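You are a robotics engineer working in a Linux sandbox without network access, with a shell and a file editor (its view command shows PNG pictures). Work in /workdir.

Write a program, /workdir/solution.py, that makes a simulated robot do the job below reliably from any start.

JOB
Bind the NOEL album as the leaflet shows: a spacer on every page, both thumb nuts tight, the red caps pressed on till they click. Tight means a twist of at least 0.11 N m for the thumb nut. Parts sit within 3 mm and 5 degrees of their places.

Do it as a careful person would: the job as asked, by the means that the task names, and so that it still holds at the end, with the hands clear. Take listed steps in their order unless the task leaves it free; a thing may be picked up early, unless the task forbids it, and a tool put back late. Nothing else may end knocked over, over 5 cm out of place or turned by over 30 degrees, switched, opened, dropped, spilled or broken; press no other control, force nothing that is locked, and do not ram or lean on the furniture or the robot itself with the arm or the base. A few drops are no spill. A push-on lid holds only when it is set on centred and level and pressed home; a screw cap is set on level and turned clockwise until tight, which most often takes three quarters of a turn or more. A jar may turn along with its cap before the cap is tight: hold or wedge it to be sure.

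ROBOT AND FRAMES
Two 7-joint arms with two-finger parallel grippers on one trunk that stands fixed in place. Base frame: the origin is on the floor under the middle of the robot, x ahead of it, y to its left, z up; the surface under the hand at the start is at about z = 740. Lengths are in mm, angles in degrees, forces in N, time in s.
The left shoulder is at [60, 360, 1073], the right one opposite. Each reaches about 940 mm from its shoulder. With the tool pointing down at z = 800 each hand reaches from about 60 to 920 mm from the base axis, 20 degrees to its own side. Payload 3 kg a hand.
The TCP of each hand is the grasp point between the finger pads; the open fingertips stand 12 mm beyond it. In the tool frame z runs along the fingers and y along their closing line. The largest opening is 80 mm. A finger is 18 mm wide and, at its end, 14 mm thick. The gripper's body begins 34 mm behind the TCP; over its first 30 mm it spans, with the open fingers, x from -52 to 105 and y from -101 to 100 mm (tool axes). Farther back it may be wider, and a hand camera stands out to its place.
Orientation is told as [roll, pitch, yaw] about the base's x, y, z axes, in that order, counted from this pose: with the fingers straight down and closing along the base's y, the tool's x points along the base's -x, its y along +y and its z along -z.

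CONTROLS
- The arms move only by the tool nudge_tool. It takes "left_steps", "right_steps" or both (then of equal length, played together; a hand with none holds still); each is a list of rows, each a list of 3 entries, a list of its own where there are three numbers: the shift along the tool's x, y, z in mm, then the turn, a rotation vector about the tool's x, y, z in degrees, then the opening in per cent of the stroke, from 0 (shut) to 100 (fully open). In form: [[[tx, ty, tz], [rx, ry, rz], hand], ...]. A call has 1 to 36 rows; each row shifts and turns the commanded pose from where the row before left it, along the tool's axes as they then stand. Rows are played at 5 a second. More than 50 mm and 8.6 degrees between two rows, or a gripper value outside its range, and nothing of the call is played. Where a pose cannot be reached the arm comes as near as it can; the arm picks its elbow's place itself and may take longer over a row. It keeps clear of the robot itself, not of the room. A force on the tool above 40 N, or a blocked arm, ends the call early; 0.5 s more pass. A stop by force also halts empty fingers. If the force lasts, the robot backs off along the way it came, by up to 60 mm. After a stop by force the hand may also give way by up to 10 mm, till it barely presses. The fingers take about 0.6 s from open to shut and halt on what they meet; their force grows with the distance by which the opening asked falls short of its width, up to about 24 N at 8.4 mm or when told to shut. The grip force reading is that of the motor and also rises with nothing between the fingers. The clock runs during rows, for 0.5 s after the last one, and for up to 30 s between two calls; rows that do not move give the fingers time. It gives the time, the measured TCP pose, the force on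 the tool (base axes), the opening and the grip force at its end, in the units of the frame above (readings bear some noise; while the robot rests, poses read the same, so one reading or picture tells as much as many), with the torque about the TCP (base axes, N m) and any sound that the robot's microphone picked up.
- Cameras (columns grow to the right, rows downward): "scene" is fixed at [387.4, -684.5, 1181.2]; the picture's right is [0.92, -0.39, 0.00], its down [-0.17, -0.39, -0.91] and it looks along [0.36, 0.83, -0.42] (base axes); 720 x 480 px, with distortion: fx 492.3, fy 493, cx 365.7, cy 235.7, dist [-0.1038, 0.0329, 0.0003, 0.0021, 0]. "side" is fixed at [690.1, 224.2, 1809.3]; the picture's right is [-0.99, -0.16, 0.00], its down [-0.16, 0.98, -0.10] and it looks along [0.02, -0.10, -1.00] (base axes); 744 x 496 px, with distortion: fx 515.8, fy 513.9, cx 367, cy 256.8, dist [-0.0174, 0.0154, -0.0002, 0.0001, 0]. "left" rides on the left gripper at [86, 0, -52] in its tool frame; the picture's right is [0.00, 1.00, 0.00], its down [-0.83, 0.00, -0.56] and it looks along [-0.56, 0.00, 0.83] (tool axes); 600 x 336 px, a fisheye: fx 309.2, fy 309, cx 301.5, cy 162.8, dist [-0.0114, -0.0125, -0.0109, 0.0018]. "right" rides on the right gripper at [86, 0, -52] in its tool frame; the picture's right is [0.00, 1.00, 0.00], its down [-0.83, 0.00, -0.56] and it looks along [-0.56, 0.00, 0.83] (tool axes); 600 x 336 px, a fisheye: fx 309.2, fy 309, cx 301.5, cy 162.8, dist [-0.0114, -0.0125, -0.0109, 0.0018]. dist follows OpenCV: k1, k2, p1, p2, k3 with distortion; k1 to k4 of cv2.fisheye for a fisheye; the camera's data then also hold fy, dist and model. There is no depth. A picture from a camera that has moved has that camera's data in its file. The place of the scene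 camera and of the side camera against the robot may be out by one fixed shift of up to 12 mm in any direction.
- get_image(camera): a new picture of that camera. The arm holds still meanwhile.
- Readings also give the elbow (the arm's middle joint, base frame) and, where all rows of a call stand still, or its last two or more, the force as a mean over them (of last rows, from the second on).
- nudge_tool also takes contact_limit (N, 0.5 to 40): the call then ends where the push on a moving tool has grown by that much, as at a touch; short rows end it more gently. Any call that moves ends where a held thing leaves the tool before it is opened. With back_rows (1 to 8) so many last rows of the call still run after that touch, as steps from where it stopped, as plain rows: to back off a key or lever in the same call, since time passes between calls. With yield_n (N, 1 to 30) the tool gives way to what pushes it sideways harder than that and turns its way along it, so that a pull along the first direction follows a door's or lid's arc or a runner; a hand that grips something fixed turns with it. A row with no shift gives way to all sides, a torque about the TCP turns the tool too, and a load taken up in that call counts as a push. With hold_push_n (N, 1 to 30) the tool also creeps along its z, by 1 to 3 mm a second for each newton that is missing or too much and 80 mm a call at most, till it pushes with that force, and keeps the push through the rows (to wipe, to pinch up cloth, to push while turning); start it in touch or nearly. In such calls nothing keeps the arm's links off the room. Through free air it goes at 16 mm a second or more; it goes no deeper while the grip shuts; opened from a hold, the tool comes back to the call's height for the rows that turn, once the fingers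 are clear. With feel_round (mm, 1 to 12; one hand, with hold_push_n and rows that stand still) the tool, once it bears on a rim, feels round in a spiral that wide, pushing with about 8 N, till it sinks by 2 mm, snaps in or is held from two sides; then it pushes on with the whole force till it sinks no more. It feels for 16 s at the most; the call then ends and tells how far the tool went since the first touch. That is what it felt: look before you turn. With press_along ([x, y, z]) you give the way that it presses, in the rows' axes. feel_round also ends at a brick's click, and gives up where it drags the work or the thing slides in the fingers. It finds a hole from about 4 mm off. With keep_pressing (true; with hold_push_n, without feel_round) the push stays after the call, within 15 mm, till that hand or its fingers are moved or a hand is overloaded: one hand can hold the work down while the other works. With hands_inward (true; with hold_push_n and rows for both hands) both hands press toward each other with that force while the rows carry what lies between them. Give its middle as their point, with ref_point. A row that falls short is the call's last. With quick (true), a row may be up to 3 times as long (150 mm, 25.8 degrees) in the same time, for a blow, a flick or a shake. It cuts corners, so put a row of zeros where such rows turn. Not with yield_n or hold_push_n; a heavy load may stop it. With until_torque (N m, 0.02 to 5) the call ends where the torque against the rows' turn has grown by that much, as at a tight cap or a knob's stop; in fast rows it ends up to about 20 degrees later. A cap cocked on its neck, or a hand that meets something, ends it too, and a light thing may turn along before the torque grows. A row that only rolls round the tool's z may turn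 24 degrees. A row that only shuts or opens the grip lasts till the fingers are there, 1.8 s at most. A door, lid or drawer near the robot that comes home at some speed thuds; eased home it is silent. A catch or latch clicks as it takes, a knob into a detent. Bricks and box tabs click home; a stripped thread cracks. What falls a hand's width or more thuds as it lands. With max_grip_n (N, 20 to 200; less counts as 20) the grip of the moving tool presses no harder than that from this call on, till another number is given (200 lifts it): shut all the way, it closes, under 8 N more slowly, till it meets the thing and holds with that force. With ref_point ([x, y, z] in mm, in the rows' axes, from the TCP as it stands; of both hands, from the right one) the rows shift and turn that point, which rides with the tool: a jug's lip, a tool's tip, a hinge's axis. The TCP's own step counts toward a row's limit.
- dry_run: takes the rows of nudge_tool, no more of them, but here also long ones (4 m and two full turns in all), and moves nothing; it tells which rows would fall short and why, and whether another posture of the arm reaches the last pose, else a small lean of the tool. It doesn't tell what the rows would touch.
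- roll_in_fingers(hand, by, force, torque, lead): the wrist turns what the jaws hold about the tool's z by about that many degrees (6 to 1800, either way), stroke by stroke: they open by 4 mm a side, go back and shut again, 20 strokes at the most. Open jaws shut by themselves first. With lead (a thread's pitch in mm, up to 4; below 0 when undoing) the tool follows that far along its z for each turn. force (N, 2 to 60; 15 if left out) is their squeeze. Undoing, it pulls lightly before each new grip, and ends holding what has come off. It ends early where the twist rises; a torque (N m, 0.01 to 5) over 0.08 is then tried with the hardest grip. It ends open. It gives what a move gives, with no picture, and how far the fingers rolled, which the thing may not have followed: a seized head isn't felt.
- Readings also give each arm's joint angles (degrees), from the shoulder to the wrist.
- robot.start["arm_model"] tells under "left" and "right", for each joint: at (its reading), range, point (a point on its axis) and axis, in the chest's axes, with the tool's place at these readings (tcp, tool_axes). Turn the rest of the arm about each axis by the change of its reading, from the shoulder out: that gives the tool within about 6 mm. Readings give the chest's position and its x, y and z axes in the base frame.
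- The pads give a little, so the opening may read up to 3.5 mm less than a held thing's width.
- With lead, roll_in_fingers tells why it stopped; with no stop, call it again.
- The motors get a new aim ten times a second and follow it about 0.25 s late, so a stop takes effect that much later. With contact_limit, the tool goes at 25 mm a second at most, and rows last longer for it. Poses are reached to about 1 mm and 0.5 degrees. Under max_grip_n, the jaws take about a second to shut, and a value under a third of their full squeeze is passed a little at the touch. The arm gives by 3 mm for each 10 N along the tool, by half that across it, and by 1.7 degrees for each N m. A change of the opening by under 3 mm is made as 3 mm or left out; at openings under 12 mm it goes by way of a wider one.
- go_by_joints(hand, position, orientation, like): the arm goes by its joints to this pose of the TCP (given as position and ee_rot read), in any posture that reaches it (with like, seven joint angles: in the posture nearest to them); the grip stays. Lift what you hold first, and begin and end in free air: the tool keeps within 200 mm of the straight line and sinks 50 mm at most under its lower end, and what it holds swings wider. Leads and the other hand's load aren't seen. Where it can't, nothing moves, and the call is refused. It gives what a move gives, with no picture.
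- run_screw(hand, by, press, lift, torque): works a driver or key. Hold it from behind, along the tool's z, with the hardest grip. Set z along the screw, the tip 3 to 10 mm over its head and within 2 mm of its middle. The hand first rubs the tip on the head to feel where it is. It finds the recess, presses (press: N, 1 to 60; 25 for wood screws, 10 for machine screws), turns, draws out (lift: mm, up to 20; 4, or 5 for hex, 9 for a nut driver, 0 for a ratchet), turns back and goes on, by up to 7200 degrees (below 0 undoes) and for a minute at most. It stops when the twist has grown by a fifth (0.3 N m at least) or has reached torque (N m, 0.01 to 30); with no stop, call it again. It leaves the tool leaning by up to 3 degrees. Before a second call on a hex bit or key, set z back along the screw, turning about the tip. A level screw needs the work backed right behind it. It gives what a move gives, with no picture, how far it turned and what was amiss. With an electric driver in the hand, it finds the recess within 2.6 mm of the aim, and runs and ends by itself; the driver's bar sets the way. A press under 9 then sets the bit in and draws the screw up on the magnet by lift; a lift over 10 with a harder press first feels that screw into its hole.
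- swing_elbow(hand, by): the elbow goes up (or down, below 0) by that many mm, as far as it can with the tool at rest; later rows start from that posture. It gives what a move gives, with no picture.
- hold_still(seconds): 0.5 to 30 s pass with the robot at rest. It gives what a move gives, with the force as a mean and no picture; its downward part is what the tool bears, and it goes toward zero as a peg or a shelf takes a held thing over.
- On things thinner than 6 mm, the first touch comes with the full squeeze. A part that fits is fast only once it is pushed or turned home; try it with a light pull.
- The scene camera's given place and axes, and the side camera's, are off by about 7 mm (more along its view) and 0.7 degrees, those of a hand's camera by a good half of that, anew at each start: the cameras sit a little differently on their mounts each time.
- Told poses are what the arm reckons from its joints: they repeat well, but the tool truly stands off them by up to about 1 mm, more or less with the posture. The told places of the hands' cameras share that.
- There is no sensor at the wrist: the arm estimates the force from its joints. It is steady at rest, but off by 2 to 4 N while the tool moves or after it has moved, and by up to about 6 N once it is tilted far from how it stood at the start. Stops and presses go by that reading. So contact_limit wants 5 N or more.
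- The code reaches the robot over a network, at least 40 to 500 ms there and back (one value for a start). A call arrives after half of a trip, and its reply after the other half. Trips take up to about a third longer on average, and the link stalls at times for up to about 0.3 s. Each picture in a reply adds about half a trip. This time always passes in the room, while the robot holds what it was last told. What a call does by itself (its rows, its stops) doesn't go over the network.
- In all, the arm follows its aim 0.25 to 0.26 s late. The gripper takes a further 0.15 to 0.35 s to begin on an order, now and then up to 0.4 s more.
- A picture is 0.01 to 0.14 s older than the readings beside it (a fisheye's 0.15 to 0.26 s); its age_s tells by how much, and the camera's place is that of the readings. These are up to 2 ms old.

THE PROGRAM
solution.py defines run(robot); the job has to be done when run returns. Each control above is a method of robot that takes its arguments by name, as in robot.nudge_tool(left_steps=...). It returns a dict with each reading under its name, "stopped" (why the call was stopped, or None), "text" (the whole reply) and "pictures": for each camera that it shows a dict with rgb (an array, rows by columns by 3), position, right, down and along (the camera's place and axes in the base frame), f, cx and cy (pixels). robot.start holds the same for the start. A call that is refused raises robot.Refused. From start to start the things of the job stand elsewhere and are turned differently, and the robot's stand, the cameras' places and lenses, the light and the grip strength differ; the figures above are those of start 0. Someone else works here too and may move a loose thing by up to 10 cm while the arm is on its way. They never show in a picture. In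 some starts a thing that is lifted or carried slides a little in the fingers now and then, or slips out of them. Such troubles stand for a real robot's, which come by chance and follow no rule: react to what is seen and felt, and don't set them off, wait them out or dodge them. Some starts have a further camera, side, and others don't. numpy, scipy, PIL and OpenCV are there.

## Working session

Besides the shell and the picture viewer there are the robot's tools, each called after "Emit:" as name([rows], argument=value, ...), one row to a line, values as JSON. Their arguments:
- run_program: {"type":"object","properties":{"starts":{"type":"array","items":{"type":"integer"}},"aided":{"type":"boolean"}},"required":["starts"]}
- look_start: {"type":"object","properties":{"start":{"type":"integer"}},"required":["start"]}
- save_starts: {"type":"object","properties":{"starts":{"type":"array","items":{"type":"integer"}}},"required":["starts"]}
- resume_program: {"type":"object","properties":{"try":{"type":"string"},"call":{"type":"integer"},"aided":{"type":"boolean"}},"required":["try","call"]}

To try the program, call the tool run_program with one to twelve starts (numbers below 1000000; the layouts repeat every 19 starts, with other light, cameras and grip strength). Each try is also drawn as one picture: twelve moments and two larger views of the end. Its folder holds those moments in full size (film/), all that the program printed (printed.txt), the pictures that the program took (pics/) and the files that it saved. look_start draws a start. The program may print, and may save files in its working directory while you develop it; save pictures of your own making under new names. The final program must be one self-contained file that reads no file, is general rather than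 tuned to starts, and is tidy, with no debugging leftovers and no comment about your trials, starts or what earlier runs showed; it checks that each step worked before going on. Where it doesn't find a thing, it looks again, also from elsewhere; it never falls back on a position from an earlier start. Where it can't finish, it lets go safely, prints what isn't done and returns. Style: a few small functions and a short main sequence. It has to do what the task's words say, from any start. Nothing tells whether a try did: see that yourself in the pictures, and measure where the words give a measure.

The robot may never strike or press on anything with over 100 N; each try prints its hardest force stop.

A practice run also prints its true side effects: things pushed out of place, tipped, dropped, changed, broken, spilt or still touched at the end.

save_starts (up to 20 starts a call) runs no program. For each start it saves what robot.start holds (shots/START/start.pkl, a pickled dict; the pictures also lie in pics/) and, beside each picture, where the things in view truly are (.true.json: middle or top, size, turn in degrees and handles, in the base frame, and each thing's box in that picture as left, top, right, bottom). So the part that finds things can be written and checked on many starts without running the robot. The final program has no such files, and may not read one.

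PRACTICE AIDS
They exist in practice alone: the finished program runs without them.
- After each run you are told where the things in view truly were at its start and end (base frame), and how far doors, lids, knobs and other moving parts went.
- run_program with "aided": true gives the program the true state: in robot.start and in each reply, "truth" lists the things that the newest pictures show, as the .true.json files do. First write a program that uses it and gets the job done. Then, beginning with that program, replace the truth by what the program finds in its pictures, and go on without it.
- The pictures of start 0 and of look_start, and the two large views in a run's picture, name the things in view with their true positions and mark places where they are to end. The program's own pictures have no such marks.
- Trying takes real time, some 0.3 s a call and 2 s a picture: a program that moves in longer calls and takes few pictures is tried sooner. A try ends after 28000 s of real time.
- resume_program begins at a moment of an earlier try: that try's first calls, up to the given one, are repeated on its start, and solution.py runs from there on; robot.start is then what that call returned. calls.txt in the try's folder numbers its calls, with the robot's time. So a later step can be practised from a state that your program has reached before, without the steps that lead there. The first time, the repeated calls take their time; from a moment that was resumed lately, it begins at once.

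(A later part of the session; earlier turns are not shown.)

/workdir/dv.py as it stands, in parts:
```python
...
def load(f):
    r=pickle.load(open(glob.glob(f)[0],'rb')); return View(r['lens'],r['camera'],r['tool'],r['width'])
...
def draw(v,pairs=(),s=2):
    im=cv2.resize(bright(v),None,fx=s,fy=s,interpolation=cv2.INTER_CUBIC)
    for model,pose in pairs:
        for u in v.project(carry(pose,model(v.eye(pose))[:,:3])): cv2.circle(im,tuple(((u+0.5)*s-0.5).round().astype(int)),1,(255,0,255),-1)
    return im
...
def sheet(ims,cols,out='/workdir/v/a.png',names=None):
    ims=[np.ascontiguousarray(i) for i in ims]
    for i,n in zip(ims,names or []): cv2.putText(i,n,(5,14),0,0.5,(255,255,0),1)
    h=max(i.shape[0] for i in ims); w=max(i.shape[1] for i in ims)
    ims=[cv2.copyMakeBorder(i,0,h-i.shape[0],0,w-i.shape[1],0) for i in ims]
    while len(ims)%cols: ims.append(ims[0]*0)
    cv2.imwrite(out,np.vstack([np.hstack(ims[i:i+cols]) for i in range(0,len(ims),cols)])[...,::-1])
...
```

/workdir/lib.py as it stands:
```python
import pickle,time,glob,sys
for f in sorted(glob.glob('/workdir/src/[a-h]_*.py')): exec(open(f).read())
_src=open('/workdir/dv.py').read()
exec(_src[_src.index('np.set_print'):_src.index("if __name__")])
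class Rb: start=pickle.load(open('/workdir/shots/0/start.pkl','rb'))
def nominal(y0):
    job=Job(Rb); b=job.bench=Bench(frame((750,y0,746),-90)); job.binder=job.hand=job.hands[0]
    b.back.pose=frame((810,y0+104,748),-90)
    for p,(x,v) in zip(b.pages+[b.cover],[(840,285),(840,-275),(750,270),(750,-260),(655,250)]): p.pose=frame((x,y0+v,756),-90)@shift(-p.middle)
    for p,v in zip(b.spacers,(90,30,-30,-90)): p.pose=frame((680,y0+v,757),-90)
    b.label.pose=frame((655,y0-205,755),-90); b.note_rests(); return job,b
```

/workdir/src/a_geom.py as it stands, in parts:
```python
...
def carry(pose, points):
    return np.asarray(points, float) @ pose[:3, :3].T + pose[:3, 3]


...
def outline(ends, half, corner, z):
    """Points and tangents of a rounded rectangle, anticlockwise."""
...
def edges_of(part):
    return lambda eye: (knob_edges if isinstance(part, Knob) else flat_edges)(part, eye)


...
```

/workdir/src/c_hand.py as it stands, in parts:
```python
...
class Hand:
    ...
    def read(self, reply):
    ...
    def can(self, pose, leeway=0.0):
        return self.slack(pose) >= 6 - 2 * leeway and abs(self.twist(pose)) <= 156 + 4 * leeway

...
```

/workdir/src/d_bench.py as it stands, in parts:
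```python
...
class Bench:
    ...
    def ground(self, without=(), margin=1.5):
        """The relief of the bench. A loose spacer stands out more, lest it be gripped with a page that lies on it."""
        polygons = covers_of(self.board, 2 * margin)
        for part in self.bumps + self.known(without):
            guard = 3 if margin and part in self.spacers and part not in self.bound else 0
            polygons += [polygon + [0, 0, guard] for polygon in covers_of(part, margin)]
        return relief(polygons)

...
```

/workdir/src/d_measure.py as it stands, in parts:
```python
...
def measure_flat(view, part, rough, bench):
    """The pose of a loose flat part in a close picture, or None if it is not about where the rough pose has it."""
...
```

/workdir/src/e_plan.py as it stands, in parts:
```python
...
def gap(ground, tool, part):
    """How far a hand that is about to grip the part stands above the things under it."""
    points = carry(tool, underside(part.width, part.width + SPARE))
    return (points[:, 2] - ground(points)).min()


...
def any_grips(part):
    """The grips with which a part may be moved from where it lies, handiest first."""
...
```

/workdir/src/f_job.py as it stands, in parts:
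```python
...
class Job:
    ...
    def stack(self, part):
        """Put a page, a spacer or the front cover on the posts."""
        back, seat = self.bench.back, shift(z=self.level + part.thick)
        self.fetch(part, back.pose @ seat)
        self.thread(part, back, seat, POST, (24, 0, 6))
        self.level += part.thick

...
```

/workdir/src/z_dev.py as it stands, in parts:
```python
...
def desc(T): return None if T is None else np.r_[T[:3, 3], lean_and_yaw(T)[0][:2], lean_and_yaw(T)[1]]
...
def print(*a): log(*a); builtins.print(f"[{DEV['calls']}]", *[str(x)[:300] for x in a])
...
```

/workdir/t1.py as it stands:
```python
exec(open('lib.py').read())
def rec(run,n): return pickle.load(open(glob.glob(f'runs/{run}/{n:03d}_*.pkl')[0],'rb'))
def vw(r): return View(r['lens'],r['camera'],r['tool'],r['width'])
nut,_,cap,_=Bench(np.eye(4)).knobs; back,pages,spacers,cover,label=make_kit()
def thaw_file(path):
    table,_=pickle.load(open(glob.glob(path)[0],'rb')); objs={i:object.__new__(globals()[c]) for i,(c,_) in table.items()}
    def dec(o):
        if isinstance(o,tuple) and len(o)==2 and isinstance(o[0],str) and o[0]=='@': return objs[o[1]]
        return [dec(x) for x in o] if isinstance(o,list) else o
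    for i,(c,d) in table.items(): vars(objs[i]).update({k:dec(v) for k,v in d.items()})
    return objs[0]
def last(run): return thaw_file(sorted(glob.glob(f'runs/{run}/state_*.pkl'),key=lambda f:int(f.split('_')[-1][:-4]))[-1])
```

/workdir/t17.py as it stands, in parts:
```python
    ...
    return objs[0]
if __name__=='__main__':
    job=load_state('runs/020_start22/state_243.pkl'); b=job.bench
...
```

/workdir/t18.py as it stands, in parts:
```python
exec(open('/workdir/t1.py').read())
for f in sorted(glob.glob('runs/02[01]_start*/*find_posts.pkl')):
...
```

Emit:
run_program(starts=[38,49,39,51,54,43,52,40], aided=true)

```text
start 38: the program ran to its end; ended at 1324 s after 720 calls; force stops 0; side effects: none; picture: runs/022_start38/film.png
truly, at the start (base frame, mm): album page middle [840.0, 420.0, 756.0], turned -90.0 degrees; spacer strip middle [680.0, 225.0, 755.0], turned -90.0 degrees; album page middle [840.0, -140.0, 756.0], turned -90.0 degrees; spacer strip middle [680.0, 165.0, 755.0], turned -90.0 degrees; album page middle [750.0, 405.0, 756.0], turned -90.0 degrees; spacer strip middle [680.0, 105.0, 755.0], turned -90.0 degrees; album page middle [750.0, -125.0, 756.0], turned -90.0 degrees; spacer strip middle [680.0, 45.0, 755.0], turned -90.0 degrees; plaid front cover middle [655.0, 385.0, 758.0], turned -90.0 degrees; label plate middle [655.0, -70.0, 754.0], turned -90.0 degrees; thumb nut middle [692.0, -297.0, 748.0], turned 28.0 degrees; brad cap middle [575.0, -187.0, 744.0], turned 163.0 degrees; thumb nut middle [579.0, -289.0, 746.0], turned -10.0 degrees; brad cap middle [724.0, -5.0, 750.0], turned -113.0 degrees; project board middle [750.0, 135.0, 746.0], turned -90.0 degrees; album back cover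 middle [810.0, 135.0, 765.0], turned -90.0 degrees
truly, at the end (base frame, mm): album page middle [810.0, 136.0, 752.0], turned -90.0 degrees; spacer strip middle [810.0, 238.0, 753.0], turned -90.0 degrees; album page middle [810.0, 152.0, 759.0], turned -90.0 degrees; spacer strip middle [810.0, 238.0, 760.0], turned -90.0 degrees; album page middle [809.0, 168.0, 765.0], turned -90.0 degrees; spacer strip middle [810.0, 238.0, 766.0], turned -91.0 degrees; album page middle [808.0, 184.0, 771.0], turned -91.0 degrees; spacer strip middle [809.0, 238.0, 773.0], turned -91.0 degrees; plaid front cover middle [808.0, 200.0, 780.0], turned -92.0 degrees; label plate middle [808.0, 185.0, 779.0], turned -92.0 degrees; thumb nut middle [789.0, 238.0, 784.0], turned 131.0 degrees; brad cap middle [808.0, 206.0, 785.0], turned 101.0 degrees; thumb nut middle [831.0, 238.0, 784.0], turned 114.0 degrees; brad cap middle [807.0, 164.0, 785.0], turned -167.0 degrees; project board middle [750.0, 135.0, 746.0], turned -90.0 degrees; tea towel middle [922.0, -445.0, 761.0], its own corners [[1003.0, -554.0, 748.0], [925.0, -531.0, 748.0], [803.0, -363.0, 741.0], [987.0, -478.0, 773.0]], 20% lying open
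[54] Mishap: injected drop
[127] Mishap: injected drop
[160] Mishap: stopped in row 4 (left hand): the held thing left the tool; the commanded pose is now the measured one
[219] Mishap: injected drop
[239] Mishap: injected drop
[720] The album is bound.

start 49: the program ran to its end; ended at 1530 s after 780 calls; force stops 0; side effects: none; picture: runs/022_start49/film.png
truly, at the start (base frame, mm): album page middle [840.0, 320.0, 756.0], turned -90.0 degrees; spacer strip middle [680.0, 125.0, 755.0], turned -90.0 degrees; album page middle [840.0, -240.0, 756.0], turned -90.0 degrees; spacer strip middle [680.0, 65.0, 755.0], turned -90.0 degrees; album page middle [750.0, 305.0, 756.0], turned -90.0 degrees; spacer strip middle [680.0, 5.0, 755.0], turned -90.0 degrees; album page middle [750.0, -225.0, 756.0], turned -90.0 degrees; spacer strip middle [680.0, -55.0, 755.0], turned -90.0 degrees; plaid front cover middle [655.0, 285.0, 758.0], turned -90.0 degrees; label plate middle [655.0, -170.0, 754.0], turned -90.0 degrees; thumb nut middle [578.0, -309.0, 746.0], turned 75.0 degrees; brad cap middle [744.0, -108.0, 750.0], turned 112.0 degrees; thumb nut middle [586.0, -380.0, 748.0], turned -75.0 degrees; brad cap middle [782.0, -333.0, 750.0], turned 77.0 degrees; project board middle [750.0, 35.0, 746.0], turned -90.0 degrees
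truly, at the end (base frame, mm): album page middle [808.0, 38.0, 752.0], turned -90.0 degrees; spacer strip middle [808.0, 140.0, 753.0], turned -90.0 degrees; album page middle [809.0, 54.0, 759.0], turned -89.0 degrees; spacer strip middle [807.0, 141.0, 760.0], turned -90.0 degrees; album page middle [809.0, 70.0, 765.0], turned -89.0 degrees; spacer strip middle [807.0, 140.0, 766.0], turned -90.0 degrees; album page middle [807.0, 86.0, 771.0], turned -90.0 degrees; spacer strip middle [808.0, 140.0, 773.0], turned -91.0 degrees; plaid front cover middle [807.0, 102.0, 780.0], turned -91.0 degrees; label plate middle [807.0, 87.0, 779.0], turned -91.0 degrees; thumb nut middle [786.0, 140.0, 784.0], turned -177.0 degrees; brad cap middle [807.0, 66.0, 785.0], turned 101.0 degrees; thumb nut middle [828.0, 140.0, 784.0], turned 112.0 degrees; brad cap middle [807.0, 108.0, 785.0], turned 15.0 degrees; tea towel middle [922.0, -545.0, 761.0], its own corners [[1003.0, -654.0, 748.0], [925.0, -631.0, 748.0], [803.0, -463.0, 741.0], [987.0, -578.0, 773.0]], 20% lying open
[56] Mishap: injected drop
[76] Mishap: injected drop
[110] Mishap: injected drop
[133] Mishap: the album is not where it was
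[152] Mishap: injected drop
[173] Mishap: the album is not where it was
[190] Mishap: the album is not where it was
[780] The album is bound.

start 39: the program ran to its end; ended at 717 s after 359 calls; force stops 0; side effects: none; picture: runs/022_start39/film.png
truly, at the start (base frame, mm): album page middle [840.0, 320.0, 756.0], turned -90.0 degrees; spacer strip middle [680.0, 125.0, 755.0], turned -90.0 degrees; album page middle [840.0, -240.0, 756.0], turned -90.0 degrees; spacer strip middle [680.0, 65.0, 755.0], turned -90.0 degrees; album page middle [750.0, 305.0, 756.0], turned -90.0 degrees; spacer strip middle [680.0, 5.0, 755.0], turned -90.0 degrees; album page middle [750.0, -225.0, 756.0], turned -90.0 degrees; spacer strip middle [680.0, -55.0, 755.0], turned -90.0 degrees; plaid front cover middle [655.0, 285.0, 758.0], turned -90.0 degrees; label plate middle [655.0, -170.0, 754.0], turned -90.0 degrees; thumb nut middle [687.0, -347.0, 752.0], turned 52.0 degrees; brad cap middle [593.0, -280.0, 744.0], turned 67.0 degrees; thumb nut middle [714.0, -90.0, 752.0], turned -164.0 degrees; brad cap middle [652.0, -369.0, 750.0], turned -147.0 degrees; project board middle [750.0, 35.0, 746.0], turned -90.0 degrees; album back cover middle [810.0, 35.0, 765.0], turned -90.0 degrees
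truly, at the end (base frame, mm): album page middle [811.0, 37.0, 752.0], turned -90.0 degrees; spacer strip middle [811.0, 139.0, 753.0], turned -90.0 degrees; album page middle [811.0, 53.0, 759.0], turned -90.0 degrees; spacer strip middle [812.0, 115.0, 764.0], turned -91.0 degrees; album page middle [752.0, 307.0, 756.0], turned -90.0 degrees; spacer strip middle [673.0, -2.0, 754.0], turned -85.0 degrees; album page middle [749.0, -223.0, 756.0], turned -90.0 degrees; spacer strip middle [717.0, -5.0, 754.0], turned -70.0 degrees; plaid front cover middle [657.0, 288.0, 758.0], turned -90.0 degrees; label plate middle [654.0, -167.0, 754.0], turned -90.0 degrees; thumb nut middle [685.0, -344.0, 752.0], turned 52.0 degrees; brad cap middle [591.0, -280.0, 744.0], turned 68.0 degrees; thumb nut middle [713.0, -87.0, 752.0], turned -164.0 degrees; brad cap middle [650.0, -366.0, 750.0], turned -148.0 degrees; tea towel middle [922.0, -545.0, 761.0], its own corners [[1003.0, -654.0, 748.0], [925.0, -631.0, 748.0], [803.0, -463.0, 741.0], [987.0, -578.0, 773.0]], 20% lying open
[54] Mishap: injected drop
[76] Mishap: injected drop
[183] Mishap: injected drop
[200] Mishap: the fingers met something beside the thumb nut
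[206] Mishap: there is no way to take the spacer
[233] Mishap: injected drop
[267] Mishap: the left hand fell short of its goal
[279] Mishap: the fingers met something beside the spacer
[293] Mishap: the left hand fell short of its goal
[324] Mishap: there is no way to take the spacer
[340] Mishap: there is no way to take the spacer
[356] Mishap: there is no way to take the spacer
[359] Not done: spacer, page O, spacer, page N, spacer, front cover, thumb nut, thumb nut, label, cap, cap

start 51: the program ran to its end; ended at 1109 s after 458 calls; force stops 0; side effects: none; picture: runs/022_start51/film.png
truly, at the start (base frame, mm): album page middle [840.0, 320.0, 756.0], turned -90.0 degrees; spacer strip middle [680.0, 125.0, 755.0], turned -90.0 degrees; album page middle [840.0, -240.0, 756.0], turned -90.0 degrees; spacer strip middle [680.0, 65.0, 755.0], turned -90.0 degrees; album page middle [750.0, 305.0, 756.0], turned -90.0 degrees; spacer strip middle [680.0, 5.0, 755.0], turned -90.0 degrees; album page middle [750.0, -225.0, 756.0], turned -90.0 degrees; spacer strip middle [680.0, -55.0, 755.0], turned -90.0 degrees; plaid front cover middle [655.0, 285.0, 758.0], turned -90.0 degrees; label plate middle [655.0, -170.0, 754.0], turned -90.0 degrees; thumb nut middle [610.0, -355.0, 752.0], turned 38.0 degrees; brad cap middle [676.0, -226.0, 750.0], turned -37.0 degrees; thumb nut middle [653.0, -381.0, 752.0], turned 40.0 degrees; brad cap middle [602.0, -293.0, 750.0], turned 101.0 degrees; project board middle [750.0, 35.0, 746.0], turned -90.0 degrees; album back cover middle [810.0, 35.0, 765.0], turned -90.0 degrees
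truly, at the end (base frame, mm): album page middle [810.0, 36.0, 752.0], turned -90.0 degrees; spacer strip middle [809.0, 138.0, 753.0], turned -90.0 degrees; album page middle [810.0, 52.0, 759.0], turned -89.0 degrees; spacer strip middle [809.0, 138.0, 760.0], turned -89.0 degrees; album page middle [810.0, 68.0, 765.0], turned -89.0 degrees; spacer strip middle [809.0, 138.0, 766.0], turned -89.0 degrees; album page middle [761.0, 64.0, 761.0], turned -85.0 degrees; spacer strip middle [680.0, -55.0, 755.0], turned -90.0 degrees; plaid front cover middle [655.0, 285.0, 758.0], turned -90.0 degrees; label plate middle [655.0, -170.0, 754.0], turned -90.0 degrees; thumb nut middle [610.0, -355.0, 752.0], turned 38.0 degrees; brad cap middle [630.0, -236.0, 750.0], turned 68.0 degrees; thumb nut middle [653.0, -381.0, 752.0], turned 40.0 degrees; brad cap middle [602.0, -293.0, 750.0], turned 101.0 degrees; tea towel middle [922.0, -545.0, 761.0], its own corners [[1003.0, -654.0, 748.0], [925.0, -631.0, 748.0], [803.0, -463.0, 741.0], [987.0, -578.0, 773.0]], 20% lying open
[163] Mishap: stopped in row 7 (left hand): the held thing left the tool; the commanded pose is now the measured one
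[209] Mishap: injected drop
[230] Mishap: injected drop
[250] Mishap: injected drop
[305] Mishap: injected drop
[315] Mishap: there is no way to take the page N
[331] Mishap: there is no way to take the page N
[360] Mishap: there is no way to take the page N
[375] Mishap: there is no way to take the page N
[391] Mishap: there is no way to take the page N
[407] Mishap: there is no way to take the page N
[423] Mishap: there is no way to take the page N
[439] Mishap: there is no way to take the page N
[455] Mishap: there is no way to take the page N
[458] Not done: page N, spacer, front cover, thumb nut, thumb nut, label, cap, cap

start 54: the program ran to its end; ended at 561 s after 282 calls; force stops 1, the hardest at 40 N; side effects: none; picture: runs/022_start54/film.png
truly, at the start (base frame, mm): album page middle [840.0, 320.0, 756.0], turned -90.0 degrees; spacer strip middle [680.0, 125.0, 755.0], turned -90.0 degrees; album page middle [840.0, -240.0, 756.0], turned -90.0 degrees; spacer strip middle [680.0, 65.0, 755.0], turned -90.0 degrees; album page middle [750.0, 305.0, 756.0], turned -90.0 degrees; spacer strip middle [680.0, 5.0, 755.0], turned -90.0 degrees; album page middle [750.0, -225.0, 756.0], turned -90.0 degrees; spacer strip middle [680.0, -55.0, 755.0], turned -90.0 degrees; plaid front cover middle [655.0, 285.0, 758.0], turned -90.0 degrees; label plate middle [655.0, -170.0, 754.0], turned -90.0 degrees; thumb nut middle [602.0, -378.0, 752.0], turned -31.0 degrees; brad cap middle [696.0, -152.0, 750.0], turned 20.0 degrees; thumb nut middle [730.0, -129.0, 752.0], turned -91.0 degrees; brad cap middle [740.0, -90.0, 750.0], turned -137.0 degrees; project board middle [750.0, 35.0, 746.0], turned -90.0 degrees; album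 back cover middle [810.0, 35.0, 765.0], turned -90.0 degrees
truly, at the end (base frame, mm): album page middle [810.0, 36.0, 752.0], turned -90.0 degrees; spacer strip middle [811.0, 138.0, 753.0], turned -90.0 degrees; album page middle [707.0, -23.0, 757.0], turned -95.0 degrees; spacer strip middle [681.0, 66.0, 757.0], turned -91.0 degrees; album page middle [750.0, 305.0, 756.0], turned -90.0 degrees; spacer strip middle [681.0, 5.0, 758.0], turned -89.0 degrees; album page middle [750.0, -225.0, 756.0], turned -90.0 degrees; spacer strip middle [690.0, -55.0, 756.0], turned -92.0 degrees; plaid front cover middle [655.0, 285.0, 758.0], turned -90.0 degrees; label plate middle [655.0, -170.0, 754.0], turned -90.0 degrees; thumb nut middle [602.0, -378.0, 752.0], turned -31.0 degrees; brad cap middle [673.0, 200.0, 750.0], turned 19.0 degrees; thumb nut middle [625.0, -234.0, 752.0], turned -126.0 degrees; brad cap middle [632.0, 201.0, 750.0], turned 104.0 degrees; tea towel middle [922.0, -545.0, 761.0], its own corners [[1003.0, -654.0, 748.0], [925.0, -631.0, 748.0], [803.0, -463.0, 741.0], [987.0, -578.0, 773.0]], 20% lying open
[99] Mishap: injected drop
[133] Mishap: the right hand fell short of its goal
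[151] Mishap: the right hand fell short of its goal
[155] Mishap: injected drop
[192] Mishap: injected drop
[214] Mishap: there is no way to take the page E
[231] Mishap: there is no way to take the page E
[247] Mishap: there is no way to take the page E
[263] Mishap: there is no way to take the page E
[279] Mishap: there is no way to take the page E
[282] Not done: page E, spacer, page O, spacer, page N, spacer, front cover, thumb nut, thumb nut, label, cap, cap

start 43: the program ran to its end; ended at 1840 s after 692 calls; force stops 0; side effects: none; picture: runs/022_start43/film.png
truly, at the start (base frame, mm): album page middle [840.0, 270.0, 756.0], turned -90.0 degrees; spacer strip middle [680.0, 75.0, 755.0], turned -90.0 degrees; album page middle [840.0, -290.0, 756.0], turned -90.0 degrees; spacer strip middle [680.0, 15.0, 755.0], turned -90.0 degrees; album page middle [750.0, 255.0, 756.0], turned -90.0 degrees; spacer strip middle [680.0, -45.0, 755.0], turned -90.0 degrees; album page middle [750.0, -275.0, 756.0], turned -90.0 degrees; spacer strip middle [680.0, -105.0, 755.0], turned -90.0 degrees; plaid front cover middle [655.0, 235.0, 758.0], turned -90.0 degrees; label plate middle [655.0, -220.0, 754.0], turned -90.0 degrees; thumb nut middle [575.0, -321.0, 746.0], turned -147.0 degrees; brad cap middle [737.0, -408.0, 750.0], turned 127.0 degrees; thumb nut middle [698.0, -383.0, 752.0], turned 36.0 degrees; brad cap middle [695.0, -202.0, 750.0], turned 145.0 degrees; project board middle [750.0, -15.0, 746.0], turned -90.0 degrees; album back cover middle [810.0, -15.0, 765.0], turned -90.0 degrees
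truly, at the end (base frame, mm): album page middle [808.0, -16.0, 752.0], turned -90.0 degrees; spacer strip middle [807.0, 87.0, 753.0], turned -91.0 degrees; album page middle [808.0, 1.0, 759.0], turned -90.0 degrees; spacer strip middle [808.0, 87.0, 760.0], turned -89.0 degrees; album page middle [809.0, 16.0, 765.0], turned -89.0 degrees; spacer strip middle [808.0, 87.0, 766.0], turned -89.0 degrees; album page middle [807.0, 32.0, 771.0], turned -90.0 degrees; spacer strip middle [808.0, 87.0, 773.0], turned -90.0 degrees; plaid front cover middle [652.0, 233.0, 758.0], turned -90.0 degrees; label plate middle [653.0, -222.0, 754.0], turned -90.0 degrees; thumb nut middle [569.0, -291.0, 746.0], turned -146.0 degrees; brad cap middle [736.0, -409.0, 750.0], turned 128.0 degrees; thumb nut middle [697.0, -384.0, 752.0], turned 36.0 degrees; brad cap middle [625.0, 149.0, 750.0], turned 145.0 degrees; tea towel middle [922.0, -595.0, 761.0], its own corners [[1003.0, -704.0, 748.0], [925.0, -681.0, 748.0], [803.0, -513.0, 741.0], [987.0, -628.0, 773.0]], 20% lying open
[174] Mishap: injected drop
[363] Mishap: the spacer does not lie in its seat
[371] Mishap: there is no way to take the spacer
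[414] Mishap: the spacer was not found
[429] Mishap: the right hand fell short of its goal
[433] Mishap: there is no way to take the spacer
[475] Mishap: the spacer was not found
[517] Mishap: the spacer was not found
[559] Mishap: the spacer was not found
[601] Mishap: the spacer was not found
[689] Mishap: the spacer was not found
[692] Not done: spacer, front cover, thumb nut, thumb nut, label, cap, cap

start 52: the program ran to its end; ended at 1677 s after 754 calls; force stops 0; side effects: none; picture: runs/022_start52/film.png
truly, at the start (base frame, mm): album page middle [840.0, 370.0, 756.0], turned -90.0 degrees; spacer strip middle [680.0, 175.0, 755.0], turned -90.0 degrees; album page middle [840.0, -190.0, 756.0], turned -90.0 degrees; spacer strip middle [680.0, 115.0, 755.0], turned -90.0 degrees; album page middle [750.0, 355.0, 756.0], turned -90.0 degrees; spacer strip middle [680.0, 55.0, 755.0], turned -90.0 degrees; album page middle [750.0, -175.0, 756.0], turned -90.0 degrees; spacer strip middle [680.0, -5.0, 755.0], turned -90.0 degrees; plaid front cover middle [655.0, 335.0, 758.0], turned -90.0 degrees; label plate middle [655.0, -120.0, 754.0], turned -90.0 degrees; thumb nut middle [784.0, -320.0, 752.0], turned 72.0 degrees; brad cap middle [580.0, -280.0, 744.0], turned -135.0 degrees; thumb nut middle [775.0, -67.0, 752.0], turned 103.0 degrees; brad cap middle [733.0, -285.0, 750.0], turned -155.0 degrees; project board middle [750.0, 85.0, 746.0], turned -90.0 degrees; album back cover middle [810.0, 85.0, 765.0], turned -90.0 degrees
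truly, at the end (base frame, mm): album page middle [807.0, 91.0, 752.0], turned -89.0 degrees; spacer strip middle [806.0, 193.0, 753.0], turned -89.0 degrees; album page middle [806.0, 107.0, 759.0], turned -89.0 degrees; spacer strip middle [806.0, 193.0, 760.0], turned -90.0 degrees; album page middle [806.0, 123.0, 765.0], turned -90.0 degrees; spacer strip middle [806.0, 193.0, 766.0], turned -90.0 degrees; album page middle [805.0, 139.0, 771.0], turned -91.0 degrees; spacer strip middle [805.0, 192.0, 773.0], turned -91.0 degrees; plaid front cover middle [804.0, 154.0, 780.0], turned -91.0 degrees; label plate middle [804.0, 140.0, 779.0], turned -91.0 degrees; thumb nut middle [827.0, 193.0, 784.0], turned 117.0 degrees; brad cap middle [803.0, 118.0, 785.0], turned 153.0 degrees; thumb nut middle [785.0, 192.0, 784.0], turned -159.0 degrees; brad cap middle [804.0, 160.0, 785.0], turned 138.0 degrees; tea towel middle [922.0, -495.0, 761.0], its own corners [[1003.0, -604.0, 748.0], [925.0, -581.0, 748.0], [803.0, -413.0, 741.0], [987.0, -528.0, 773.0]], 20% lying open; project board middle [746.0, 88.0, 746.0], turned -90.0 degrees
[54] Mishap: injected drop
[124] Mishap: injected drop
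[186] Mishap: injected drop
[206] Mishap: injected drop
[754] The album is bound.

start 40: the program ran to its end; ended at 779 s after 338 calls; force stops 0; side effects: none; picture: runs/022_start40/film.png
truly, at the start (base frame, mm): album page middle [840.0, 420.0, 756.0], turned -90.0 degrees; spacer strip middle [680.0, 225.0, 755.0], turned -90.0 degrees; album page middle [840.0, -140.0, 756.0], turned -90.0 degrees; spacer strip middle [680.0, 165.0, 755.0], turned -90.0 degrees; album page middle [750.0, 405.0, 756.0], turned -90.0 degrees; spacer strip middle [680.0, 105.0, 755.0], turned -90.0 degrees; album page middle [750.0, -125.0, 756.0], turned -90.0 degrees; spacer strip middle [680.0, 45.0, 755.0], turned -90.0 degrees; plaid front cover middle [655.0, 385.0, 758.0], turned -90.0 degrees; label plate middle [655.0, -70.0, 754.0], turned -90.0 degrees; thumb nut middle [588.0, -264.0, 746.0], turned -70.0 degrees; brad cap middle [654.0, -179.0, 750.0], turned -54.0 degrees; thumb nut middle [595.0, -309.0, 746.0], turned -139.0 degrees; brad cap middle [712.0, -252.0, 750.0], turned 81.0 degrees; project board middle [750.0, 135.0, 746.0], turned -90.0 degrees; album back cover middle [810.0, 135.0, 765.0], turned -90.0 degrees
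truly, at the end (base frame, mm): album page middle [810.0, 135.0, 752.0], turned -90.0 degrees; spacer strip middle [810.0, 238.0, 753.0], turned -91.0 degrees; album page middle [810.0, 151.0, 759.0], turned -90.0 degrees; spacer strip middle [809.0, 237.0, 760.0], turned -90.0 degrees; album page middle [810.0, 167.0, 765.0], turned -90.0 degrees; spacer strip middle [809.0, 237.0, 766.0], turned -90.0 degrees; album page middle [698.0, 163.0, 755.0], turned -90.0 degrees; spacer strip middle [680.0, 45.0, 755.0], turned -90.0 degrees; plaid front cover middle [655.0, 385.0, 758.0], turned -90.0 degrees; label plate middle [655.0, -70.0, 754.0], turned -90.0 degrees; thumb nut middle [588.0, -264.0, 746.0], turned -70.0 degrees; brad cap middle [654.0, -179.0, 750.0], turned -54.0 degrees; thumb nut middle [595.0, -309.0, 746.0], turned -139.0 degrees; brad cap middle [712.0, -252.0, 750.0], turned 81.0 degrees; project board middle [750.0, 135.0, 746.0], turned -90.0 degrees; tea towel middle [922.0, -445.0, 761.0], its own corners [[1002.0, -554.0, 748.0], [925.0, -531.0, 748.0], [803.0, -364.0, 741.0], [987.0, -478.0, 773.0]], 20% lying open
[197] Mishap: injected drop
[207] Mishap: there is no way to take the page N
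[223] Mishap: there is no way to take the page N
[239] Mishap: there is no way to take the page N
[255] Mishap: there is no way to take the page N
[271] Mishap: there is no way to take the page N
[287] Mishap: there is no way to take the page N
[303] Mishap: there is no way to take the page N
[319] Mishap: there is no way to take the page N
[335] Mishap: there is no way to take the page N
[338] Not done: page N, spacer, front cover, thumb nut, thumb nut, label, cap, cap
```

```bash
cd /workdir && for s in 40 51; do echo == $s; grep -E "INJECT|located|Mishap|drag|pick|put" runs/022_start$s/log.txt | tail -n +14 | head -22 | cut -c1-150; done; ls runs/022_start40/state*
```

```text
== 40
[207]   located page N [695.84 217.18 754.72  -0.06  11.9  -89.42] near [710.69 170.29 803.28]
[207] drag page N left 
[207] Mishap: there is no way to take the page N
[223]   located page N [695.58 217.3  754.81  -0.06  11.9  -89.42] near None
[223] drag page N left 
[223] Mishap: there is no way to take the page N
[239]   located page N [696.   217.34 754.57  -0.15  11.85 -89.45] near None
[239] drag page N left 
[239] Mishap: there is no way to take the page N
[255]   located page N [695.7  217.19 754.99  -0.03  11.97 -89.39] near None
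[255] drag page N left 
[255] Mishap: there is no way to take the page N
[271]   located page N [695.73 217.38 754.89  -0.05  12.   -89.42] near None
[271] drag page N left 
[271] Mishap: there is no way to take the page N
[287]   located page N [696.   217.   754.51  -0.17  11.84 -89.53] near None
[287] drag page N left 
[287] Mishap: there is no way to take the page N
[303]   located page N [695.93 217.26 754.46  -0.2   11.8  -89.49] near None
[303] drag page N left 
[303] Mishap: there is no way to take the page N
[319]   located page N [695.77 217.45 754.86  -0.02  11.99 -89.39] near None
== 51
[198]   located spacer [710.95  37.84 751.08  -0.59   0.44  89.98] near [710.9   37.74 781.46]
[200] pick spacer left 
[209]   INJECTED DROP spacer row 2 of 11 [736.2   56.7  798.3   -0.3    0.16 -90.03]
[209] Mishap: injected drop
[219]   located spacer [717.41  43.26 750.95  -0.51   0.55  89.69] near [736.23  56.24 808.38]
[221] pick spacer left 
[230]   INJECTED DROP spacer row 6 of 10 [811.12 113.08 794.13  -0.11   0.11 -89.55]
[230] Mishap: injected drop
[240]   located spacer [809.58 114.16 773.82   0.12   1.13  89.54] near [811.16 112.45 802.46]
[242] pick spacer left 
[250]   INJECTED DROP spacer row 5 of 6 [810.61 113.38 794.07  -0.02  -0.2  -89.69]
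[250] Mishap: injected drop
[260]   located spacer [809.97 113.52 774.51   0.57   1.18  90.42] near [810.57 112.88 799.87]
[262] pick spacer left 
[284] pick page N right 
[289] put right 
[297] pick page N left 
[305]   INJECTED DROP page N row 5 of 11 [798.52 113.66 797.95  -0.85  -1.52 -90.1 ]
[305] Mishap: injected drop
[315]   located page N [756.74 117.01 761.04   2.18 -23.8  -85.19] near [798.18  73.21 804.61]
[315] drag page N left 
[315] Mishap: there is no way to take the page N
runs/022_start40/state_0.pkl
runs/022_start40/state_116.pkl
runs/022_start40/state_137.pkl
runs/022_start40/state_158.pkl
runs/022_start40/state_175.pkl
runs/022_start40/state_207.pkl
runs/022_start40/state_211.pkl
runs/022_start40/state_227.pkl
runs/022_start40/state_243.pkl
runs/022_start40/state_259.pkl
runs/022_start40/state_275.pkl
runs/022_start40/state_291.pkl
runs/022_start40/state_307.pkl
runs/022_start40/state_323.pkl
runs/022_start40/state_338.pkl
runs/022_start40/state_43.pkl
runs/022_start40/state_62.pkl
runs/022_start40/state_83.pkl
```

```bash
cd /workdir && cat > t19.py <<'EOF'
exec(open('/workdir/t1.py').read())
def show_ground(b,part,out='v/a.png',extra=()):
    g=b.ground([part],0); c=part.centre
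    x,y=np.meshgrid(np.arange(-130,130,.5),np.arange(-200,200,.5),indexing='ij')
    h=g(np.stack([c[0]-x,c[1]-y,0*x],-1)); im=cv2.applyColorMap(np.clip((h-740)*8,0,255).astype(np.uint8),cv2.COLORMAP_TURBO)
    for p in carry(part.pose,outline(part.ends,part.half,.1,0)[:,:3]): cv2.circle(im,(int((c[1]-p[1]+200)*2),int((c[0]-p[0]+130)*2)),1,(255,255,255),-1)
    return im
if __name__=='__main__':
    ims=[]
    for s,name in((40,'page N'),(51,'page N'),(54,'page E')):
        f=sorted(glob.glob(f'runs/022_start{s}/[0-9]*_close_up.pkl'))[-1]; r=pickle.load(open(f,'rb')); job=last(f'022_start{s}'); b=job.bench
        part=[p for p in b.flats if p.name==name][0]; part.pose=dict(r['poses'])[name]; part.pose=measure_flat(vw(r),part,part.pose,b)
        print(s,desc(part.pose)); g=b.ground([part])
        for h in job.hands:
            G=any_grips(part); can=[x for x in G if h.can(part.pose@x)]
            print('  ',h.name,len(G),len(can),'best gap',max([gap(g,part.pose@x,part) for x in can],default=None))
        ims+=[cv2.resize(show_ground(b,part),(600,390))[...,::-1],cv2.resize(draw(vw(r),[(edges_of(part),part.pose)],1),(600,336))]
    sheet(ims,2)
EOF
python3 t19.py
```

```text
40 [695.87 217.34 754.95  -0.05  11.97 -89.44]
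   left 2394 2205 best gap -2.0179366575832773
   right 2394 0 best gap None
51 [756.6  117.06 761.41   2.16 -23.46 -85.16]
   left 2394 1197 best gap -5.115603793256469
   right 2394 1179 best gap -5.115603793256469
54 [713.95  64.58 754.85   1.18  14.78 -95.  ]
   left 3654 974 best gap -4.331686411916394
   right 3654 1213 best gap -4.206212803688686
```

View /workdir/v/a.png

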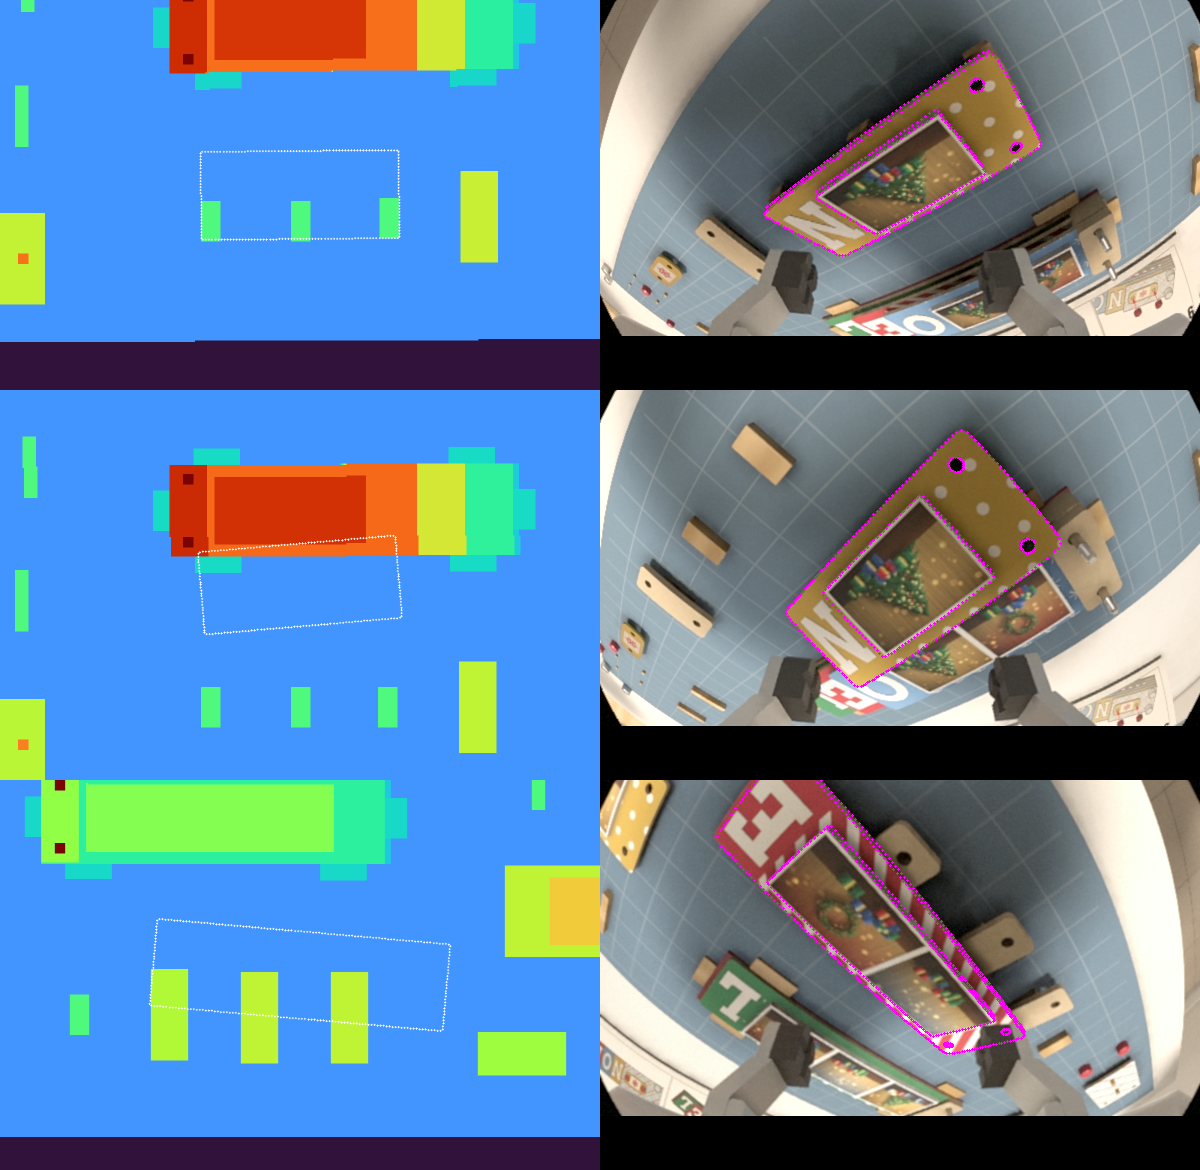

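```bash
cd /workdir && awk '/^\[3[0-9][0-9]\]|^\[4[0-3][0-9]\]/' runs/022_start43/log.txt | tail -n 42 | cut -c1-140
```

```text
[387]   #112 measure_flat [ 1.08 -7.36  0.43 -1.71  0.56 -3.54] 0.14
[387]   #112 measure_flat [ 2.31 -8.12  0.35 -4.57  1.03  3.78] 0.13
[387]   #112 measure_flat [ 4.64 -4.91  1.3   0.17 -2.54  1.02] 0.11
[387]   #112 measure_flat [ 1.97 -4.65  1.98 -0.34 -1.76 -0.12] 0.26
[402]   #118 measure_flat [-4.6  -5.18 -0.04 -0.02  0.   -0.92] 0.19
[402]   #118 measure_flat [-1.03  2.27 -0.59  0.46  0.25 -2.49] 0.19
[402]   #118 measure_flat [-1.4   0.46  0.36 -0.42  0.2  -0.82] 0.19
[402]   #118 measure_flat [-1.36 -2.75  0.35 -1.67  0.23  0.61] 0.19
[402]   #118 measure_flat [-2.33  5.16 -1.35  1.52  0.08 -2.39] 0.19
[402]   #118 measure_flat [-3.63  4.79  2.76 -3.63 -0.15 -1.69] 0.19
[402]   #118 measure_flat [-3.07  5.25  0.2  -2.77  0.29  0.49] 0.19
[402]   #118 measure_flat [ 6.37  7.71  1.68 -0.97  0.18 -3.9 ] 0.19
[402]   #118 measure_flat [ 6.19 10.93  1.29 -0.19 -0.29 -1.37] 0.2
[402]   #118 measure_flat [-5.69 -4.7  -1.27  2.06 -0.22  1.38] 0.22
[402]   #118 measure_flat [ 4.54  4.97  1.6  -0.03 -0.58  0.21] 0.18
[414]   #123 measure_flat [ 2.3  -7.24 -0.12  0.01  0.01  0.74] 0.21
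[414]   #123 measure_flat [ 3.52 -8.45  1.36  4.58  0.12  0.09] 0.2
[414]   #123 measure_flat [ 3.58 -7.94  1.96 -0.3  -0.56  0.63] 0.2
[414]   #123 measure_flat [ 4.39 -8.42  0.82  0.65  0.09  3.53] 0.21
[414]   #123 measure_flat [ 1.59 -7.55  0.8  -1.31 -0.46 -2.11] 0.21
[414]   #123 measure_flat [ 2.42 -7.42 -0.4   0.15  0.49  0.77] 0.21
[414]   #123 measure_flat [ 2.24 -5.57  0.66 -1.67  0.42  2.61] 0.21
[414]   #123 measure_flat [-2.02 -4.53  0.6   0.01  0.19 -1.5 ] 0.21
[414]   #123 measure_flat [-0.63 -2.59  2.06 -1.34  0.11  0.39] 0.21
[414]   #123 measure_flat [-0.01 -1.32  0.37 -0.56  0.4   3.  ] 0.21
[414]   #123 measure_flat [ 0.16 -0.26 -0.89  0.76  0.61 -0.03] 0.21
[414] Mishap: the spacer was not found
[414] recover right 
[418]   #124 follow_board [ 1.56  0.26 -0.55  0.02  0.02  0.19] 0.9
[418]   follow_board [747.82 -17.03 746.     0.     0.   -89.65]
[418] stack spacer right t=940.4 real=1363
[429] Mishap: the right hand fell short of its goal
[429] recover right 
[433]   #129 follow_board [ 0.08  0.01 -0.5   0.02  0.01  0.01] 0.91
[433]   follow_board [747.83 -17.11 746.     0.     0.   -89.64]
[433] stack spacer right t=987.3 real=1406
[433] drag spacer right 
[433] Mishap: there is no way to take the spacer
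[433] recover right 
[437]   #130 follow_board [-0.03  0.27 -0.48  0.02  0.01 -0.01] 0.91
[437]   follow_board [748.1  -17.08 746.     0.     0.   -89.65]
[437] stack spacer right t=993.0 real=1410
```

```bash
cd /workdir && awk -F'[][]' '$2>=176 && $2<=325' runs/022_start39/log.txt | grep -v -E "follow_board|measure_held|measure_flat|recover" | cut -c1-150; echo; awk -F'[][]' '$2>=99 && $2<=152' runs/022_start54/log.txt | grep -v -E "follow_board|measure_held|measure_flat|recover"| cut -c1-150
```

```text
[180] thread spacer back cover left 
[183]   INJECTED DROP spacer row 8 of 11 [810.82 115.43 793.92  -0.07  -0.07 -90.13]
[183] Mishap: injected drop
[193]   located spacer [679.1    7.95 758.83  -0.3    1.56  88.75] near [810.52 115.33 800.24]
[193] stack spacer left t=339.5 real=464
[196]   #63 knob thumb nut [713.54 -90.95 746.14   0.    -0.    -0.05] was [713.04 -76.18 746.17]
[198]   #64 knob thumb nut [713.36 -90.65 746.11   0.    -0.    -0.05] was [713.54 -90.95 746.14]
[198] pick thumb nut right 
[200]   stop stopped in row 8 (right hand): the force on the tool changed by as much as was asked; the commanded pose now l
[200] Mishap: the fingers met something beside the thumb nut
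[204] stack spacer right t=365.1 real=495
[206]   #66 knob thumb nut [713.34 -90.55 746.17  -0.    -0.    -0.09] was [714.89 -76.55 746.11]
[206] drag spacer right 
[206] Mishap: there is no way to take the spacer
[210] stack spacer right t=382.8 real=510
[222]   located spacer [679.63 -55.2  758.95  -0.76   1.49  90.34] near None
[225] pick spacer left 
[230] thread spacer back cover left 
[233]   INJECTED DROP spacer row 4 of 13 [745.82  32.6  797.93  -0.68   0.42 -90.4 ]
[233] Mishap: injected drop
[243]   located spacer [725.43   5.95 758.58   0.09  13.55  89.61] near [745.57  32.84 803.66]
[243] stack spacer left t=459.2 real=594
[243] drag spacer left 
[245]   stop stopped in row 9 (left hand): the force on the tool changed by as much as was asked; the commanded pose now li
[254]   located spacer [717.72 -12.46 758.46   8.94   4.59  95.94] near [717.29  -7.27 789.84]
[259] pick spacer left 
[267] Mishap: the left hand fell short of its goal
[268] put left 
[275] stack spacer left t=525.8 real=707
[277] pick spacer left 
[279]   stop stopped in row 7 (left hand): the force on the tool changed by as much as was asked; the commanded pose now li
[279] Mishap: the fingers met something beside the spacer
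[283] stack spacer left t=541.6 real=727
[285] pick spacer left 
[293] Mishap: the left hand fell short of its goal
[294] put left 
[301] stack spacer left t=569.4 real=785
[303] drag spacer left 
[306]   stop stopped in row 8 (right hand): the force on the tool changed by as much as was asked; the commanded pose now l
[314]   located spacer [703.33 -11.14 756.27   6.99   2.74 104.42] near [705.02  -5.38 790.61]
[314] drag spacer right 
[316]   stop stopped in row 7 (right hand): the force on the tool changed by as much as was asked; the commanded pose now l
[324]   located spacer [716.01  -6.14 755.74   5.7    2.3  109.69] near [715.93  -3.74 792.01]
[324] drag spacer right 
[324] Mishap: there is no way to take the spacer

[99]   INJECTED DROP page E row 8 of 14 [685.75  74.74 775.97  -0.1   -0.23 -90.09]
[99] Mishap: injected drop
[109]   located page E [702.82 -99.79 740.38  -1.16 -13.52  89.21] near [685.76 -33.39 782.95]
[109] stack page E right t=192.8 real=270
[111]   #38 knob cap [738.97 -89.5  745.92  -0.     0.     0.02] was [738.46 -88.95 745.8 ]
[111] pick cap right 
[116] put right 
[124]   #41 knob thumb nut [ 728.43 -128.77  746.25    0.     -0.      0.02] was [ 727.92 -128.5   746.25]
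[124] pick thumb nut right 
[133] Mishap: the right hand fell short of its goal
[134] put right 
[141] stack page E right t=251.9 real=364
[143]   #45 knob thumb nut [ 728.16 -129.09  746.37    0.     -0.      0.  ] was [ 728.47 -128.94  746.25]
[143] pick thumb nut right 
[151] Mishap: the right hand fell short of its goal
[152] put right 
```

```bash
cd /workdir && awk -F'[][]' '$2>=330 && $2<=372' runs/022_start43/log.txt | grep -v -E "follow_board|recover" | cut -c1-140; ls runs/022_start43/*check_seat* | tail -3; grep -E "^ *(13[0-3]|26[3-7]) " runs/022_start54/calls.txt | head -4 | cut -c1-200;  grep -E "^ *(26[3-7]) " runs/022_start39/calls.txt | cut -c1-200
```

```text
[330]   #95 measure_held [ 0.19 -0.16  0.04  0.   -0.1  -0.01] 0.76
[330]   #95 follow_album [ 1.24 -0.43  0.15  0.   -0.   -0.02] 0.77
[333]   #96 measure_held [-0.    0.   -0.    0.09 -0.08  0.  ] 0.7
[338]   #97 measure_seated [ 0.16 -0.13 -7.09  0.05  0.06  0.17] 0.73
[338] stack spacer left t=730.8 real=1143
[340]   #98 measure_flat [ 0.28 -2.64  0.43  0.03 -0.23  0.  ] 0.91
[340] pick spacer left 
[346]   #99 measure_held [-0.32 -0.18 -0.32 -0.04  0.24 -0.01] 0.76
[346] thread spacer back cover left 
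[348]   #100 measure_held [ 0.2  -0.11 -0.14 -0.01 -0.64 -0.07] 0.7
[348]   #100 follow_album [-0.02  0.32 -0.18 -0.    0.    0.01] 0.85
[355]   #101 measure_held [-0.   -0.   -0.03 -0.01 -0.11 -0.  ] 0.62
[360]   #102 measure_seated [-3.05  1.56 -2.98  0.05  1.35 -0.12] 0.54
[362]   #103 measure_seated [-3.83  2.08 -1.14  0.    1.78  0.03] 0.62
[363] Mishap: the spacer does not lie in its seat
[367] stack spacer left t=775.9 real=1212
[369]   #105 measure_flat [-1.63  2.37 -1.29  0.01  0.01 -0.45] 0.56
[369]   #105 measure_flat [ 2.62  1.24  0.44  4.45 -2.03 -2.46] 0.52
[369]   #105 measure_flat [ 2.78  0.32  0.22  2.48 -2.48  1.65] 0.54
[369]   #105 measure_flat [-1.16  2.63  4.02 -4.95 -0.24  1.24] 0.54
[369]   #105 measure_flat [-2.07  2.88 -0.5   4.11  0.55 -3.12] 0.57
[369]   #105 measure_flat [-1.48  2.34 -1.43  0.22  0.01 -0.26] 0.57
[369]   #105 measure_flat [-1.37 -0.81 -1.45 -3.48 -0.01  2.54] 0.54
[369]   #105 measure_flat [-5.41  2.62 -3.41  1.38 -1.76 -0.96] 0.41
[369]   #105 measure_flat [-1.2   1.21 -3.65  1.09 -2.88  0.83] 0.48
[369]   #105 measure_flat [-12.23   4.8    5.33  -2.79  -3.     3.41] 0.52
[369]   #105 measure_flat [-3.93  1.25  0.69  2.8   4.67  1.36] 0.56
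[371]   #106 measure_flat [-0.47  0.48 -0.15  0.14 -0.03 -0.5 ] 0.52
[371]   #106 measure_flat [ 4.62 -0.69  1.42  6.04 -2.32 -2.14] 0.53
[371]   #106 measure_flat [ 5.21 -2.13  0.95  4.43 -2.84  4.11] 0.56
[371]   #106 measure_flat [ 4.8  -2.12  1.58 -1.7  -2.37  5.32] 0.56
[371]   #106 measure_flat [-0.42  0.49 -0.12  6.73 -0.07 -1.35] 0.52
[371]   #106 measure_flat [-0.5   0.27 -0.11  2.09 -0.02  1.55] 0.54
[371]   #106 measure_flat [-2.48 -3.77  2.06 -3.4   0.98  3.44] 0.5
[371]   #106 measure_flat [-2.16 -0.43 -1.06  3.82  0.45 -3.52] 0.42
[371]   #106 measure_flat [ 0.88 -3.26 -3.68  1.44 -1.57  1.41] 0.44
[371]   #106 measure_flat [-5.39 -4.88 -1.37 -3.99  2.29  2.61] 0.48
[371]   #106 measure_flat [-4.8  -4.03  0.9  -0.55  0.66  0.21] 0.4
[371] drag spacer left 
[371] Mishap: there is no way to take the spacer
runs/022_start43/097_check_seat.pkl
runs/022_start43/102_check_seat.pkl
runs/022_start43/103_check_seat.pkl
130 235.3 s nudge_tool
131 236.5 s nudge_tool
132 236.7 s get_image
133 238.1 s nudge_tool
263 508.0 s nudge_tool
264 509.0 s nudge_tool
265 509.9 s nudge_tool
266 511.6 s nudge_tool
267 513.0 s nudge_tool
```

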